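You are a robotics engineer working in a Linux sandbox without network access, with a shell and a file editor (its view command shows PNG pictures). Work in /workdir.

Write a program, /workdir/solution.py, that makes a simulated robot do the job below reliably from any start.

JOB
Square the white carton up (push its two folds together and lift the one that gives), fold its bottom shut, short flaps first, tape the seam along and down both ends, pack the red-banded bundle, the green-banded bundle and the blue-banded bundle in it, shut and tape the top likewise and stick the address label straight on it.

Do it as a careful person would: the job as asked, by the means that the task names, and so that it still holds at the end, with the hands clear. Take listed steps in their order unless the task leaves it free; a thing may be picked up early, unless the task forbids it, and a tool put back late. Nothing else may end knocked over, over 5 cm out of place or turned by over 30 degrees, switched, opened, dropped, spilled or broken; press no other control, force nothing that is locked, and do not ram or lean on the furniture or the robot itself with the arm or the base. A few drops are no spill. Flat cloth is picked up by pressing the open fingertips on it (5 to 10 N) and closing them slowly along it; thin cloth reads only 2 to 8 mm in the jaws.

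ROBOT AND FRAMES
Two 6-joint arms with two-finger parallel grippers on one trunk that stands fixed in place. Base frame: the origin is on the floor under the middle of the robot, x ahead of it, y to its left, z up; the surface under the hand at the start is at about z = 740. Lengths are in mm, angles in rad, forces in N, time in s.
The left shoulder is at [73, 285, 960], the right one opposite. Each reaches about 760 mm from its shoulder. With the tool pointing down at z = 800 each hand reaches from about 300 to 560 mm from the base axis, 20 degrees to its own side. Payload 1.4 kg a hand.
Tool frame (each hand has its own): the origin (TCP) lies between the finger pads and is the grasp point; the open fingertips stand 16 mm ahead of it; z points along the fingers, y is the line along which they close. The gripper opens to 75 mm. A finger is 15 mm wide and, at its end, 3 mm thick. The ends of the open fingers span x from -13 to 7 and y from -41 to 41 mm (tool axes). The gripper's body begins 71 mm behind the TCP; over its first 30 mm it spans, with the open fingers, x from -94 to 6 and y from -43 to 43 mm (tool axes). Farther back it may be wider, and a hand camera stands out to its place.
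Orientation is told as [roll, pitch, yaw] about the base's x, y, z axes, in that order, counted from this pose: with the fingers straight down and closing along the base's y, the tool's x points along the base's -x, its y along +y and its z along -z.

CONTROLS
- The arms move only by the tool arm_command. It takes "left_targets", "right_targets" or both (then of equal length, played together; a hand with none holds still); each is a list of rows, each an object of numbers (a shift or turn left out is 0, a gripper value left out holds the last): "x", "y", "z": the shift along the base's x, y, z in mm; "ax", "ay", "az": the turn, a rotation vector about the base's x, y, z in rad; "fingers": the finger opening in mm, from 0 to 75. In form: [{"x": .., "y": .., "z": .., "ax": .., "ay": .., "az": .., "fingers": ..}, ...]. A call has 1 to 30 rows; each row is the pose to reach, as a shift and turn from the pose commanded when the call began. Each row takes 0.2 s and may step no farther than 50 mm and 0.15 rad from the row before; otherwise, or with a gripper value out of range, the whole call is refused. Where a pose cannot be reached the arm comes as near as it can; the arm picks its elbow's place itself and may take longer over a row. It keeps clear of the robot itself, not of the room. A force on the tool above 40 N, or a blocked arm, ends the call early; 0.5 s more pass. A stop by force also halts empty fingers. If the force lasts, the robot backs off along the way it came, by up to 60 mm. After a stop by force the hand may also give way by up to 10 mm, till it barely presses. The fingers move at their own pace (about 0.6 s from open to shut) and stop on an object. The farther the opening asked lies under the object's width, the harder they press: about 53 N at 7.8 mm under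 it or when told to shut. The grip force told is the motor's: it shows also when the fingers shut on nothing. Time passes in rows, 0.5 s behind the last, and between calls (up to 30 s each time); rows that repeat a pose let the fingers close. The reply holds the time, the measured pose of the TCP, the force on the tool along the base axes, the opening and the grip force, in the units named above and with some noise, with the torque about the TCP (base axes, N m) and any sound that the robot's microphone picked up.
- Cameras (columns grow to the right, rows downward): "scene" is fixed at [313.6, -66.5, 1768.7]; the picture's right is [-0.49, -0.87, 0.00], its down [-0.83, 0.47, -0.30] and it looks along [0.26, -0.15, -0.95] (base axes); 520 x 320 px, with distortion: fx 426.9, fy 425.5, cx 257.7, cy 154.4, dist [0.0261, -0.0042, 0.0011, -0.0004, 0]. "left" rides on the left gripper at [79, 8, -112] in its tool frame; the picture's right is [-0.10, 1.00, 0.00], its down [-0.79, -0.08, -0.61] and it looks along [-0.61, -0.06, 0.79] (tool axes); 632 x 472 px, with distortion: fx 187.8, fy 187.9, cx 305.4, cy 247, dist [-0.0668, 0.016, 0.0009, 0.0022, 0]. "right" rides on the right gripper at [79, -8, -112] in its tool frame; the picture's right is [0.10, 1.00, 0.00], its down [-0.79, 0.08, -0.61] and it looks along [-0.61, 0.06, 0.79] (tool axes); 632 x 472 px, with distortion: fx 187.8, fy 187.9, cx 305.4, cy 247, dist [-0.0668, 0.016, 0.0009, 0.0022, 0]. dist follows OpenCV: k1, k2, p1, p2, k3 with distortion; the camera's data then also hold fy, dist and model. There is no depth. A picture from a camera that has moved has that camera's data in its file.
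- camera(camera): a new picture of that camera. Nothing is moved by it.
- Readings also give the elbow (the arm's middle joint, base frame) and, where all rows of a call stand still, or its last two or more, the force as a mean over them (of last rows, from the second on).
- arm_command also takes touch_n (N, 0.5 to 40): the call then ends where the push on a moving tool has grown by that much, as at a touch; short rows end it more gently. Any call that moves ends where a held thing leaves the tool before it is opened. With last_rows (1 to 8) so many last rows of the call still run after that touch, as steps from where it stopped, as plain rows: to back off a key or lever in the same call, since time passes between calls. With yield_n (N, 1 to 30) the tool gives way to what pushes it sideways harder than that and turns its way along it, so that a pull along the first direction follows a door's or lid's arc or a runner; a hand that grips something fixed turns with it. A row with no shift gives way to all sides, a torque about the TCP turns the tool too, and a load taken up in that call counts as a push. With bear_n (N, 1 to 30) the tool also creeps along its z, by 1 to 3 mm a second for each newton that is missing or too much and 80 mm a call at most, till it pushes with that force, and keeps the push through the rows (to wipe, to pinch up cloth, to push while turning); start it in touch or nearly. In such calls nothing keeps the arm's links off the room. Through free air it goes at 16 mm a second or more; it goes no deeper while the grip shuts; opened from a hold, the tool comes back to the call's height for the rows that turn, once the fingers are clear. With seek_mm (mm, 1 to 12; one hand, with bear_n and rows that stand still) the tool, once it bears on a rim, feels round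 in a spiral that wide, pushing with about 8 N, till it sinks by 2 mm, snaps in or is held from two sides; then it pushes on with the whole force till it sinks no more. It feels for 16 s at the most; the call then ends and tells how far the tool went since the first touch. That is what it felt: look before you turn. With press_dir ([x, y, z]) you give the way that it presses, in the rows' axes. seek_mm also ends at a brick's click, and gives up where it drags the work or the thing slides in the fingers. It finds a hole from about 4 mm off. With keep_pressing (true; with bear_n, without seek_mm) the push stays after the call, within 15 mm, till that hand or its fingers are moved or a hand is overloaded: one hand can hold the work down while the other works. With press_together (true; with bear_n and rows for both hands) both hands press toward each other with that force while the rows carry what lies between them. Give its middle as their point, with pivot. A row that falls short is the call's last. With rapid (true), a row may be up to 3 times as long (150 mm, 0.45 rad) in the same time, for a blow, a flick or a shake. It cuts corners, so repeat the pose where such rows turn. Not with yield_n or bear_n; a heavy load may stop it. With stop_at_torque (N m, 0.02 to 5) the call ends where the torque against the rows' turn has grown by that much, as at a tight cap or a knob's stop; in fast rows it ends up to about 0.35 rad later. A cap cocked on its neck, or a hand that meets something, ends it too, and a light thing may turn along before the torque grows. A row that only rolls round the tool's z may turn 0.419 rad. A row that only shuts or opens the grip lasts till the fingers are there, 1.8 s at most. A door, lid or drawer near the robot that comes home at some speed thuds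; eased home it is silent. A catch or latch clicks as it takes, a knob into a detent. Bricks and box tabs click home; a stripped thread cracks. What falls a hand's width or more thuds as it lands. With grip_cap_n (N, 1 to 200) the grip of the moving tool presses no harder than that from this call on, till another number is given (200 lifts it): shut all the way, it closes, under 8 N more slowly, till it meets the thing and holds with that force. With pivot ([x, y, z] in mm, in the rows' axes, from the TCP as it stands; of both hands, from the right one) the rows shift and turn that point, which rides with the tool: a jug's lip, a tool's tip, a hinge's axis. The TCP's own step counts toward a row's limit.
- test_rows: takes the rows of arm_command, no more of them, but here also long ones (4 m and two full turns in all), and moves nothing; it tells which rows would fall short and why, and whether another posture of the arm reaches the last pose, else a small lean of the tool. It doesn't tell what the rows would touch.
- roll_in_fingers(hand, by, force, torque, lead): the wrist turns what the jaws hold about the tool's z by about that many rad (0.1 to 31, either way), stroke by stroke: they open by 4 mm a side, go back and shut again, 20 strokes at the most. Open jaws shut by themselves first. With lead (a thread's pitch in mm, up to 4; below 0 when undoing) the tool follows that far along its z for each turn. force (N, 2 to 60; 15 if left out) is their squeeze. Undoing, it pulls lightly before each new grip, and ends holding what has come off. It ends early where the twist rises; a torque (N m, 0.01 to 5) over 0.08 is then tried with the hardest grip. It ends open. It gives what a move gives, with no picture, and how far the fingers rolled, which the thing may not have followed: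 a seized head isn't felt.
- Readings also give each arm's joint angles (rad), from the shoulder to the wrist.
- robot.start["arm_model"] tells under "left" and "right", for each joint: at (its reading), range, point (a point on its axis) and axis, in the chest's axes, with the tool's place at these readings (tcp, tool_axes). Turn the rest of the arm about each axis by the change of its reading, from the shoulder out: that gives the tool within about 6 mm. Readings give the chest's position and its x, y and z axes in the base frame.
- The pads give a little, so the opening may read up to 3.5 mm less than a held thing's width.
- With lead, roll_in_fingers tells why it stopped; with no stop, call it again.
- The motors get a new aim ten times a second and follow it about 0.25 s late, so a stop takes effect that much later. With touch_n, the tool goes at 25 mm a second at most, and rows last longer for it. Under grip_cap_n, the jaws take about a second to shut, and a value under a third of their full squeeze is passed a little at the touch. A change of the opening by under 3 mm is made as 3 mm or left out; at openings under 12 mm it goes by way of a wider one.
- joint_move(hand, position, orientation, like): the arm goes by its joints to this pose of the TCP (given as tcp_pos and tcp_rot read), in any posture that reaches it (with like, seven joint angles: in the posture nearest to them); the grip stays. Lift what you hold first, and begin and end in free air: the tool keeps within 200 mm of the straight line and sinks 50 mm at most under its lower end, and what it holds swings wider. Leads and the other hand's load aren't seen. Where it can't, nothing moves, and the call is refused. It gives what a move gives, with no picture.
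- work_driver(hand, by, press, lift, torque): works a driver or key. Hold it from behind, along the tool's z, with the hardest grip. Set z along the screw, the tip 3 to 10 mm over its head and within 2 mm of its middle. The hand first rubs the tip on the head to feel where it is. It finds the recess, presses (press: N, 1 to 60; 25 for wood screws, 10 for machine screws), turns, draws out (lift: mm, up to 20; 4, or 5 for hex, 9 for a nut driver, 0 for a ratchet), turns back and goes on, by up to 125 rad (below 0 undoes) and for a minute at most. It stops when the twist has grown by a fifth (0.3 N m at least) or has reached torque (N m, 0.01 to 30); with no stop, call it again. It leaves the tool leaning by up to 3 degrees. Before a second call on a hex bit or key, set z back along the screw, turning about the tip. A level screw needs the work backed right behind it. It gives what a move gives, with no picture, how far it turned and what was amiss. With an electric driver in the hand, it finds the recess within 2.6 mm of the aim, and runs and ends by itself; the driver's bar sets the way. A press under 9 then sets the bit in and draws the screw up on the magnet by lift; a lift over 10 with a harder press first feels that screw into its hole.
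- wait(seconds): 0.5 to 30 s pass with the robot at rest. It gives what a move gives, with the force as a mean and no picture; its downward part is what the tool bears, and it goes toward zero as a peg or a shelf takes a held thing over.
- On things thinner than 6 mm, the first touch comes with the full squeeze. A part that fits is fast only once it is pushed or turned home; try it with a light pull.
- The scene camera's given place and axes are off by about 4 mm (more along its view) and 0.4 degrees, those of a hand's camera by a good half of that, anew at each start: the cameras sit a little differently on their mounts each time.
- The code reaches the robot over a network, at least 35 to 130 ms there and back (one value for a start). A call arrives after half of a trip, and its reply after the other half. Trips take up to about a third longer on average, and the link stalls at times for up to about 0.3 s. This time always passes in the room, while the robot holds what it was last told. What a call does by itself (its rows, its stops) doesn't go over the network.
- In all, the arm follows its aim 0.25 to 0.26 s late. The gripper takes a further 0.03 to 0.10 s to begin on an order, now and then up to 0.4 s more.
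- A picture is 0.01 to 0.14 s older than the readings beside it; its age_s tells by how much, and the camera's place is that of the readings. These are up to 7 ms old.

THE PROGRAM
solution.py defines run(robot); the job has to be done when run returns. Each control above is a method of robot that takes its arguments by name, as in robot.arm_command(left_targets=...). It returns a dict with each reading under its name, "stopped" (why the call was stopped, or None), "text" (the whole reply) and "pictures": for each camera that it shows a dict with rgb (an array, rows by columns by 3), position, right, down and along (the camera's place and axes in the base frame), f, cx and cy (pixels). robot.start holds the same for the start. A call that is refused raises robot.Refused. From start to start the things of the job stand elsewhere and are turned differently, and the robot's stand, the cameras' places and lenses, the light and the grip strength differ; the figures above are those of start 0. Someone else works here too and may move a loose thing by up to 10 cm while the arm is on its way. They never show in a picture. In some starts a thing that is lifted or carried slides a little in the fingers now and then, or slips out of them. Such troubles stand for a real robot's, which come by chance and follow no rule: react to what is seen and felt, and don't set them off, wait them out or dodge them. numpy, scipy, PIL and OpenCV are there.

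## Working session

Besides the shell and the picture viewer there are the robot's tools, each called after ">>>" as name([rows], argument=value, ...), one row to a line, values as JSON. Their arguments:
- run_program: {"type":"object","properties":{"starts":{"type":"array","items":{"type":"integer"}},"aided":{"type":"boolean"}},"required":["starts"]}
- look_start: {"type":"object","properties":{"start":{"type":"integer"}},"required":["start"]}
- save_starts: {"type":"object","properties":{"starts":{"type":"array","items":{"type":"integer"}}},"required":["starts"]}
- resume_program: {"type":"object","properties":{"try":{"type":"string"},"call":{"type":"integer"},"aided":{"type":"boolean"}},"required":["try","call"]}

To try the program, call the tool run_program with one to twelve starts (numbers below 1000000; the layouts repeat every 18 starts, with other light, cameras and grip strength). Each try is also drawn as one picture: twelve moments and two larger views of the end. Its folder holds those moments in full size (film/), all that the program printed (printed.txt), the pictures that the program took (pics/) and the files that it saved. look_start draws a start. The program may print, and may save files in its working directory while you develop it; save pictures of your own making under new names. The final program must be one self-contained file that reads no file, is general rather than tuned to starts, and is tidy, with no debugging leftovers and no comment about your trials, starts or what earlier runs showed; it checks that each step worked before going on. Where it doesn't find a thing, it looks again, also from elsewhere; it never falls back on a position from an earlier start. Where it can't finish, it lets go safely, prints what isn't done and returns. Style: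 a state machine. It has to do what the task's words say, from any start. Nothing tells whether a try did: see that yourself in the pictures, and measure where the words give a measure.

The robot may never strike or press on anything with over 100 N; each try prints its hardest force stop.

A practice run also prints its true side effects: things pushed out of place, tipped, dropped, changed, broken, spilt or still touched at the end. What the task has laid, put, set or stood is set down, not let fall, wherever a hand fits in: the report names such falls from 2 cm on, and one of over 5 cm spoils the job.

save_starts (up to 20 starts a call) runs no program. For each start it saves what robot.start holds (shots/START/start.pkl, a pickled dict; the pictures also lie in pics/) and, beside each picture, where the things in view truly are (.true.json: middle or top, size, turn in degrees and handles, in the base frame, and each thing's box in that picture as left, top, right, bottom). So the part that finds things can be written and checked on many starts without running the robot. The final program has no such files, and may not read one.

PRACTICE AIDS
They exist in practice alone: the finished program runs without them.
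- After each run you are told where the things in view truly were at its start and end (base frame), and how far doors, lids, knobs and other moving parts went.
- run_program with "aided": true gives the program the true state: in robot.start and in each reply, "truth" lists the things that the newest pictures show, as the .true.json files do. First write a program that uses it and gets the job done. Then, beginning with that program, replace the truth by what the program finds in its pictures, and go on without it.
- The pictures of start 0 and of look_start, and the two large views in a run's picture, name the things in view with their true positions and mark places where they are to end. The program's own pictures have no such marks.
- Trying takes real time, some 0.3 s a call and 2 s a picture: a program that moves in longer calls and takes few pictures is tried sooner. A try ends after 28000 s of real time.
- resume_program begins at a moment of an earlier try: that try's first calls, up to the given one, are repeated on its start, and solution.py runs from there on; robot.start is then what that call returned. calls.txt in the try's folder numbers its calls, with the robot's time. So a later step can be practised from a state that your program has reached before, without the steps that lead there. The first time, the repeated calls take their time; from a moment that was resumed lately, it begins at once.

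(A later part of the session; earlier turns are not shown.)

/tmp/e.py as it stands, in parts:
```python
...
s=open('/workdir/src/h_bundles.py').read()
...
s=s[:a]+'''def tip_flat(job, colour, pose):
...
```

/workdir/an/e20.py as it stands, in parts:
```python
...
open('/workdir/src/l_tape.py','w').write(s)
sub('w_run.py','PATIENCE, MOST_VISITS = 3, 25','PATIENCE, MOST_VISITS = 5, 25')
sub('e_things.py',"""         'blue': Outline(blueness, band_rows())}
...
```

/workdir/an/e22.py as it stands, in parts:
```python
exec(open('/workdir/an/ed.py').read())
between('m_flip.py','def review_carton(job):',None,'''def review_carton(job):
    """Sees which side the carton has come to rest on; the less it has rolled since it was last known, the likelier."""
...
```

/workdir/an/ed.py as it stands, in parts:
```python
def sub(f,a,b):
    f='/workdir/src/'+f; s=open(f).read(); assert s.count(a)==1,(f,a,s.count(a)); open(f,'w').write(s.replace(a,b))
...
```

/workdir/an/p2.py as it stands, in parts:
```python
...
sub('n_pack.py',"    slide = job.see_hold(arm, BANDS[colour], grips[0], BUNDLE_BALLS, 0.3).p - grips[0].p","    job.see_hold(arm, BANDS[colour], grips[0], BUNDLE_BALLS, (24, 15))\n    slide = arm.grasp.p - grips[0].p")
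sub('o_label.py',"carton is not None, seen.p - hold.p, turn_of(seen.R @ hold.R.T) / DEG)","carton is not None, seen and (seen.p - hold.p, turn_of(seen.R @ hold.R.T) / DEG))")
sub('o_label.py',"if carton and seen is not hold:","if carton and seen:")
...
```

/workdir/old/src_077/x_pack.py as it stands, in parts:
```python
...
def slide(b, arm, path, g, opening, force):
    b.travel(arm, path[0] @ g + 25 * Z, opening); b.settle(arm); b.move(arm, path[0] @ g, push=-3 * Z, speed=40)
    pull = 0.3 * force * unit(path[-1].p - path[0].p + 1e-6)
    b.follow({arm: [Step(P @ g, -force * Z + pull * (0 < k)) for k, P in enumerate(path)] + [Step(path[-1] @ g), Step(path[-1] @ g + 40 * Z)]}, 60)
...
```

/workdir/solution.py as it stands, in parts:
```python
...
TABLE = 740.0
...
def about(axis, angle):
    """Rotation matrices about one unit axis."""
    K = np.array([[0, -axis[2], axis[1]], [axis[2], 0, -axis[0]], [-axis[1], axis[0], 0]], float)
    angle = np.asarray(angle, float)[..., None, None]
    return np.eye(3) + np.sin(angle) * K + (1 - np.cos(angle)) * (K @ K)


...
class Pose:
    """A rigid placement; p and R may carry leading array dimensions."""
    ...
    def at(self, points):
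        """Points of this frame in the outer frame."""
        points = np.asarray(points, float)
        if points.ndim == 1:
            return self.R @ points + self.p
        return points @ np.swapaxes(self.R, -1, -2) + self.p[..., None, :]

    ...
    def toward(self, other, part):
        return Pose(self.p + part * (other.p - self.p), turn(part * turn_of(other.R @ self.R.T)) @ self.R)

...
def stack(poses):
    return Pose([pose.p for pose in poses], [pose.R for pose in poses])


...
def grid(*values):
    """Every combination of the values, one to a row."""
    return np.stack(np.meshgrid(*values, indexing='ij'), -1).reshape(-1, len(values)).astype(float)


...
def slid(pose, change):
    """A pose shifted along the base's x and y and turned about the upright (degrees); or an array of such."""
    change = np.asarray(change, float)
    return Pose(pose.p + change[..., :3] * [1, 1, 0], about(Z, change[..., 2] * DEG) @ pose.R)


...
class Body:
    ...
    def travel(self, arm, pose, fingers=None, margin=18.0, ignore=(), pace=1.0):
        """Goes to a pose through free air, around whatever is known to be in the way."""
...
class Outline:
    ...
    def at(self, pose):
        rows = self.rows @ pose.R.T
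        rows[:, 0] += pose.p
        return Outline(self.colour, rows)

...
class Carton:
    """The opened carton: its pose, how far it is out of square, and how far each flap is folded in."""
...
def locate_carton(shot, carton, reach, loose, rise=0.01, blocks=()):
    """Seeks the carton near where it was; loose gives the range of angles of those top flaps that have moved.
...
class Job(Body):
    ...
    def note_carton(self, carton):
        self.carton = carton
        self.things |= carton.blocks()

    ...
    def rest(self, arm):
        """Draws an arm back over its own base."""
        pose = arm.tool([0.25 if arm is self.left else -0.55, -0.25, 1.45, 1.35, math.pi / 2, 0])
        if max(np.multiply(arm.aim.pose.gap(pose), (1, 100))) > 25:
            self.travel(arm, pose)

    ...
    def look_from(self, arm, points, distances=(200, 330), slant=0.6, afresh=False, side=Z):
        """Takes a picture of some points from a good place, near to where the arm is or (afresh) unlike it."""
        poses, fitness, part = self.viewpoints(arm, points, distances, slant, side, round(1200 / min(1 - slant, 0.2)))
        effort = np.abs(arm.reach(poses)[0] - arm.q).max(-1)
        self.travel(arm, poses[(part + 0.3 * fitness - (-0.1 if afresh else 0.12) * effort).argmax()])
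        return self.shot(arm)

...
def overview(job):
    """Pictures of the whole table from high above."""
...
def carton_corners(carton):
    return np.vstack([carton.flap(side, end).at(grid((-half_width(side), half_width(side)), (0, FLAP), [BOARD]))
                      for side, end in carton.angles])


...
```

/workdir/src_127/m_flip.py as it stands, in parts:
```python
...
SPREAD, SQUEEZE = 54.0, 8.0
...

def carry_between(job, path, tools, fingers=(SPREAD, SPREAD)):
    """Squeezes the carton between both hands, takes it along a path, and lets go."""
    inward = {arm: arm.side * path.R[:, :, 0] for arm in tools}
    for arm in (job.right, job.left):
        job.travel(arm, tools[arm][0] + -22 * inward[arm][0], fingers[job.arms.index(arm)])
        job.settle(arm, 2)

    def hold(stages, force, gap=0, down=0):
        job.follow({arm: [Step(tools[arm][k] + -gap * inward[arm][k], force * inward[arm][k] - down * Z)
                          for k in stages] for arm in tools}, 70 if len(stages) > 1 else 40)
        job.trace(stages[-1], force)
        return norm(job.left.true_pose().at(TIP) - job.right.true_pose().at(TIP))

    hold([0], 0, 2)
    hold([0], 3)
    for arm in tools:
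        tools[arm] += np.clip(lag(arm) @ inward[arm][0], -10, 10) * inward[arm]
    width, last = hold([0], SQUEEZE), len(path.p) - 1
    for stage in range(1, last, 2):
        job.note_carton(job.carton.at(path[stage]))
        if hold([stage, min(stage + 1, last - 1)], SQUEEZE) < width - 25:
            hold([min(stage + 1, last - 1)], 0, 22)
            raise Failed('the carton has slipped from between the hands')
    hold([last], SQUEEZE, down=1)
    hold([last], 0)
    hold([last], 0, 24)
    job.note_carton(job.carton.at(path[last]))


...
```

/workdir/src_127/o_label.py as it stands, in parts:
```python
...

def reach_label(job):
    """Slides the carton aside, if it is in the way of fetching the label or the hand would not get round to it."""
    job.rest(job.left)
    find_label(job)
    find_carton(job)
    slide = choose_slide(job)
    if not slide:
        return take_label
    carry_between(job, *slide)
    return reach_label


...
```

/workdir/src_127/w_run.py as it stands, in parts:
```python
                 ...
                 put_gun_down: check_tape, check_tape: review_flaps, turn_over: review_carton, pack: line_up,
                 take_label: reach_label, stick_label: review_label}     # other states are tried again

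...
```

```bash
cd /workdir; python3 - <<'E'
exec(open('/workdir/an/ed.py').read())
sub('m_flip.py', 'def carry_between(job, path, tools, fingers=(SPREAD, SPREAD)):', 'def carry_between(job, path, tools, fingers, squeeze=SQUEEZE):')
sub('m_flip.py', 'width, last = hold([0], SQUEEZE)', 'width, last = hold([0], squeeze)')
sub('m_flip.py', 'min(stage + 1, last - 1)], SQUEEZE) <', 'min(stage + 1, last - 1)], squeeze) <')
sub('m_flip.py', 'hold([last], SQUEEZE, down=1)', 'hold([last], squeeze, down=1)')
sub('o_label.py', '''def reach_label(job):''', '''def follow_slide(job, path):
    """Lifts both hands above the lid, and sees how far along its path the carton has come."""
    for arm in job.arms:
        job.travel(arm, arm.aim.pose + 110 * Z, margin=10)
    job.rest(job.left)
    corners = np.vstack([carton_corners(job.carton.at(path[k])) for k in (0, -1)])
    shot = job.look_from(job.right, corners[corners[:, 2] > TABLE + 50], (290, 400), 0.65)
    fits = [locate_carton(shot, job.carton.at(pose), 70, {}) for pose in path]
    found, part = max(fits, key=lambda one: one[1] + 0.1 * (one is fits[-1]))
    if part > 0.4:
        job.note_carton(found)


def seek_carton(job):
    """Looks for the shut carton all over the table."""
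    job.rest(job.left)
    shots, pose = overview(job)[3:], job.carton.pose
    places = slid(Pose(pose.p * Z, pose.R), grid((270, 480), (-360, -150), (-50, 0, 50)))
    fits = [locate_carton(shot, job.carton.at(place), 130, {}) for shot in shots for place in places]
    options = [job.carton] + [found for found, _ in sorted(fits, key=lambda one: -one[1])[:8]]
    job.note_carton(max(options, key=lambda one: sum(locate_carton(shot, one, 24, {})[1] for shot in shots)))
    return reach_label


def reach_label(job):''')
sub('o_label.py', '''    carry_between(job, *slide)
''', '''    carry_between(job, *slide, (SPREAD, SPREAD), SQUEEZE + 3)
    follow_slide(job, slide[0])
''')
sub('w_run.py', '''take_label: reach_label, stick_label: review_label}     # other states are tried again''', '''reach_label: seek_carton, take_label: reach_label, stick_label: review_label}     # others are tried again''')
E
grep -n "carry_between(" src/*.py; grep -n "def look_from" -A26 src/*.py | cut -d- -f3-; grep -n "def attainable" -A12 src/*.py | cut -d- -f3-; grep -n "def carton_corners" -A4 src/*.py | cut -d- -f3-; ./mk.sh final && python3 an/lint.py; python3 -c "
import solution as s, numpy as np
p=s.Pose([300,-200,790],s.about(s.Z,1.5))
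pl=s.slid(s.Pose(p.p*s.Z,p.R), s.grid((270,480),(-360,-150),(-50,0,50))); print([np.round(q.p) for q in pl][::3])
path=s.stack([p.toward(s.slid(p,(-100,0,0)),t) for t in np.linspace(0,1,4)]); c=s.Carton(p)
k=np.vstack([s.carton_corners(c.at(path[k])) for k in (0,-1)]); print(k.shape, (k[:,2]>s.TABLE+50).sum(), s.TABLE)"
```

```text
src/m_flip.py:48:def carry_between(job, path, tools, fingers, squeeze=SQUEEZE):
src/m_flip.py:87:    carry_between(job, path, tools, (SPREAD, 0))
src/o_label.py:131:    carry_between(job, *slide, (SPREAD, SPREAD), SQUEEZE + 3)
src/f_job.py:111:    def look_from(self, arm, points, distances=(200, 330), slant=0.6, afresh=False, side=Z):
        """Takes a picture of some points from a good place, near to where the arm is or (afresh) unlike it."""
        poses, fitness, part = self.viewpoints(arm, points, distances, slant, side, round(1200 / min(1 - slant, 0.2)))
        effort = np.abs(arm.reach(poses)[0] - arm.q).max(-1)
        self.travel(arm, poses[(part + 0.3 * fitness - (-0.1 if afresh else 0.12) * effort).argmax()])
        return self.shot(arm)

    def nearer_arm(self, point):
        return self.left if point[1] > 0 else self.right
src/a_core.py:338:    def attainable(self, pose, point=TIP):
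        """A pose, tilted about a point of the tool as little as it takes to be within reach."""
        if self.reach(pose)[1] > -0.015:
            return pose
        poses = placed(pose.at(point), TILTS @ pose.R, point)
        fit = self.reach(poses)[1] > 0
        if not fit.any():
            raise Failed(f'the {self.name} arm cannot reach {np.round(pose.p)}')
        return poses[fit.argmax()]

    def balls(self, q, opening=None, load=None, as_read=False):
        """Centres and radii of balls that fill the arm and its load, for readings q."""
        errors = self.errors * (not as_read)
src/j_stand.py:5:def carton_corners(carton):
    return np.vstack([carton.flap(side, end).at(grid((-half_width(side), half_width(side)), (0, FLAP), [BOARD]))
                      for side, end in carton.angles])


[array([ 270., -360.,  790.]), array([ 270., -150.,  790.]), array([ 480., -360.,  790.]), array([ 480., -150.,  790.])]
(64, 3) 32 740.0
```

>>> run_program(starts=[246,251])

```text
start 246: the program ran to its end; ended at 1608 s after 803 calls; force stops 0; side effects: none; picture: runs/128_start246/film.png
truly, at the start (base frame, mm): red-banded bundle middle [666.0, -38.0, 757.0], turned -79.0 degrees; white carton inside top [321.0, -184.0, 818.0], turned -121.0 degrees; green-banded bundle middle [521.0, -51.0, 757.0], turned 118.0 degrees; blue-banded bundle middle [588.0, -323.0, 757.0], turned 115.0 degrees; address label middle [741.0, -181.0, 815.0], turned -140.0 degrees; white carton back top flap middle [358.0, -381.0, 751.0], turned to 0.0 degrees (shut 90.0, open 0.0); white carton back wall middle [282.0, -335.0, 751.0], turned to 178.0 degrees (shut 90.0, open 0.0); white carton left bottom flap middle [305.0, -133.0, 748.0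], turned to 0.0 degrees (shut 90.0, open 0.0); white carton back bottom flap middle [206.0, -289.0, 751.0], turned to 0.0 degrees (shut 90.0, open 0.0); white carton front top flap middle [436.0, -253.0, 742.0], turned to 0.0 degrees (shut 90.0, open 0.0); white carton left top flap middle [450.0, -220.0, 748.0], turned to 0.0 degrees (shut 90.0, open 0.0); white carton left wall middle [378.0, -177.0, 748.0], turned to 2.0 degrees (shut 90.0, open 0.0); white carton front bottom flap middle [284.0, -161.0, 742.0], turned to 0.0 degrees (shut 90.0, open 0.0); red tape gun middle [193.0, -541.0, 769.0], turned -36.0 degrees; carton leaflet middle [653.0, -560.0, 873.0], turned -136.0 degrees
truly, at the end (base frame, mm): white carton middle [308.0, -302.0, 792.0], turned 49.0 degrees; address label middle [340.0, -336.0, 845.0], turned -40.0 degrees; white carton left top flap middle [317.0, -412.0, 839.0], turned to 89.7 degrees (shut 90.0, open 0.0); white carton back top flap middle [391.0, -382.0, 843.0], turned to 89.6 degrees (shut 90.0, open 0.0); white carton front top flap middle [337.0, -327.0, 843.0], turned to 90.0 degrees (shut 90.0, open 0.0); white carton left wall middle [291.0, -440.0, 792.0], turned to 92.3 degrees (shut 90.0, open 0.0); white carton right top flap middle [411.0, -298.0, 839.0], turned to 89.7 degrees (shut 90.0, open 0.0); white carton back wall middle [420.0, -407.0, 792.0], turned to 87.7 degrees (shut 90.0, open 0.0); red tape gun middle [196.0, -538.0, 769.0], turned -34.0 degrees; white carton right wall middle [437.0, -270.0, 792.0], turned to 92.3 degrees (shut 90.0, open 0.0)
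truly, parts that move: white carton back top flap turns from 90 (shut) to 0 (open) degrees: 0 at the start, -3.5 to 90.2 on the way, 89.6 at the end; white carton back wall turns from 90 (shut) to 0 (open) degrees: 178 at the start, 45 to 178 on the way, 87.7 at the end; white carton left bottom flap turns from 90 (shut) to 0 (open) degrees: 0 at the start, -5.2 to 105.8 on the way, 89.7 at the end; white carton back bottom flap turns from 90 (shut) to 0 (open) degrees: 0 at the start, -3.3 to 90.3 on the way, 90 at the end; white carton front top flap turns from 90 (shut) to 0 (open) degrees: 0 at the start, -2.7 to 90.3 on the way, 90 at the end; white carton left top flap turns from 90 (shut) to 0 (open) degrees: 0 at the start, 0 to 97.6 on the way, 89.7 at the end; white carton left wall turns from 90 (shut) to 0 (open) degrees: 2 at the start, 2 to 135 on the way, 92.3 at the end; white carton front bottom flap turns from 90 (shut) to 0 (open) degrees: 0 at the start, -2.2 to 90 on the way, 90 at the end
shelve: the green-banded bundle is not where it was
shelve: a move was cut short: stopped in row 24 (right hand): the arm was blocked (hand on something outside); the commanded pose is now the measured one
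shelve: something has slipped from the right hand
The carton is packed, taped and labelled.

start 251: the program ran to its end; ended at 1629 s after 799 calls; force stops 0; side effects: none; picture: runs/128_start251/film.png
truly, at the start (base frame, mm): red-banded bundle middle [671.0, -99.0, 757.0], turned 14.0 degrees; white carton inside top [348.0, -271.0, 818.0], turned -117.0 degrees; green-banded bundle middle [536.0, -51.0, 757.0], turned 14.0 degrees; blue-banded bundle middle [632.0, -246.0, 757.0], turned -13.0 degrees; address label middle [773.0, -175.0, 815.0], turned -120.0 degrees; white carton back wall middle [319.0, -425.0, 751.0], turned to 178.0 degrees (shut 90.0, open 0.0); white carton back bottom flap middle [240.0, -384.0, 751.0], turned to 0.0 degrees (shut 90.0, open 0.0); white carton front bottom flap middle [309.0, -251.0, 742.0], turned to 0.0 degrees (shut 90.0, open 0.0); white carton back top flap middle [398.0, -466.0, 751.0], turned to 0.0 degrees (shut 90.0, open 0.0); white carton left wall middle [404.0, -260.0, 748.0], turned to 2.0 degrees (shut 90.0, open 0.0); white carton left bottom flap middle [329.0, -221.0, 748.0], turned to 0.0 degrees (shut 90.0, open 0.0); white carton front top flap middle [467.0, -332.0, 742.0], turned to 0.0 degrees (shut 90.0, open 0.0); white carton left top flap middle [480.0, -299.0, 748.0], turned to 0.0 degrees (shut 90.0, open 0.0); red tape gun middle [238.0, -651.0, 769.0], turned -44.0 degrees; carton leaflet middle [643.0, -530.0, 873.0], turned -140.0 degrees
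truly, at the end (base frame, mm): white carton middle [323.0, -298.0, 793.0], turned 62.0 degrees; address label middle [365.0, -317.0, 846.0], turned -27.0 degrees; white carton left top flap middle [357.0, -400.0, 839.0], turned to 89.7 degrees (shut 90.0, open 0.0); white carton front top flap middle [357.0, -315.0, 843.0], turned to 90.0 degrees (shut 90.0, open 0.0); white carton back top flap middle [424.0, -354.0, 843.0], turned to 89.5 degrees (shut 90.0, open 0.0); white carton left wall middle [339.0, -434.0, 792.0], turned to 91.3 degrees (shut 90.0, open 0.0); white carton right top flap middle [424.0, -269.0, 839.0], turned to 89.7 degrees (shut 90.0, open 0.0); white carton back wall middle [458.0, -372.0, 792.0], turned to 88.7 degrees (shut 90.0, open 0.0); white carton right wall middle [442.0, -236.0, 792.0], turned to 91.3 degrees (shut 90.0, open 0.0); red tape gun middle [237.0, -655.0, 769.0], turned -42.0 degrees
truly, parts that move: white carton back wall turns from 90 (shut) to 0 (open) degrees: 178 at the start, 45 to 178 on the way, 88.7 at the end; white carton back bottom flap turns from 90 (shut) to 0 (open) degrees: 0 at the start, -4.4 to 90.3 on the way, 90 at the end; white carton front bottom flap turns from 90 (shut) to 0 (open) degrees: 0 at the start, -1.5 to 90 on the way, 89.9 at the end; white carton back top flap turns from 90 (shut) to 0 (open) degrees: 0 at the start, -1.6 to 90 on the way, 89.5 at the end; white carton left wall turns from 90 (shut) to 0 (open) degrees: 2 at the start, 2 to 135 on the way, 91.3 at the end; white carton left bottom flap turns from 90 (shut) to 0 (open) degrees: 0 at the start, -5.5 to 101.4 on the way, 89.7 at the end; white carton front top flap turns from 90 (shut) to 0 (open) degrees: 0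 at the start, -1.6 to 90.3 on the way, 90 at the end; white carton left top flap turns from 90 (shut) to 0 (open) degrees: 0 at the start, 0 to 98.1 on the way, 89.7 at the end
The carton is packed, taped and labelled.
```

```bash
cd /workdir; cp solution.py final_128.py; cmp solution.py runs/128_start246/solution.py && echo same; stat -c '%y %n' runs/128_start2*/solution.py runs/128_start2*/film.png runs/127_start2*/film.png | cut -c12-19,36-; python3 -c "
import cv2,numpy as np
a=[cv2.imread(f'runs/128_start{s}/film.png') for s in (246,251)]
im=np.hstack(a); s=1700/im.shape[1]; cv2.imwrite('v/a.png',cv2.resize(im,None,fx=s,fy=s,interpolation=cv2.INTER_AREA))"
```

```text
same
10:44:27 runs/128_start246/solution.py
10:44:27 runs/128_start251/solution.py
00:00:00 runs/128_start246/film.png
00:00:00 runs/128_start251/film.png
00:00:00 runs/127_start228/film.png
00:00:00 runs/127_start229/film.png
00:00:00 runs/127_start230/film.png
00:00:00 runs/127_start231/film.png
00:00:00 runs/127_start232/film.png
00:00:00 runs/127_start233/film.png
00:00:00 runs/127_start234/film.png
00:00:00 runs/127_start235/film.png
00:00:00 runs/127_start236/film.png
00:00:00 runs/127_start237/film.png
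```

View /workdir/v/a.png

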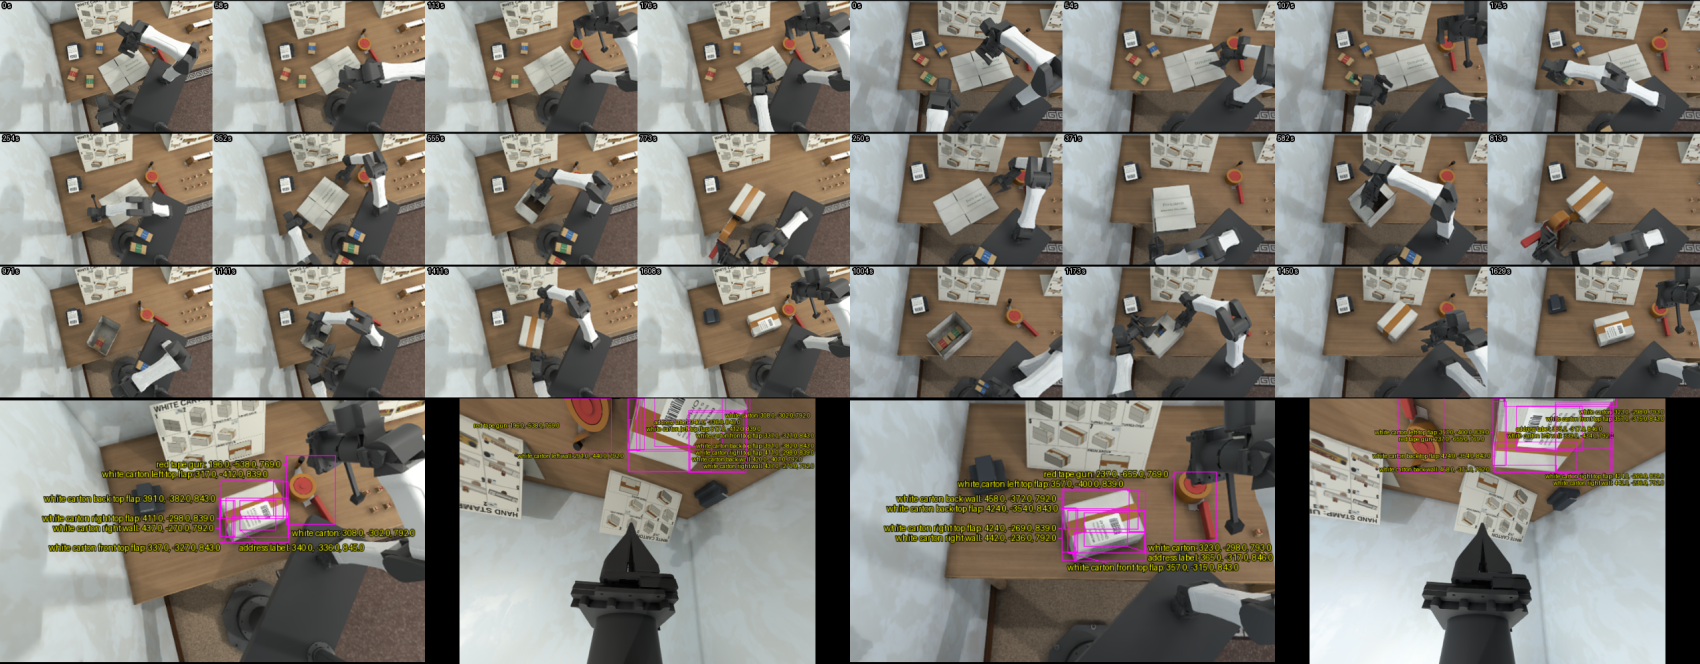

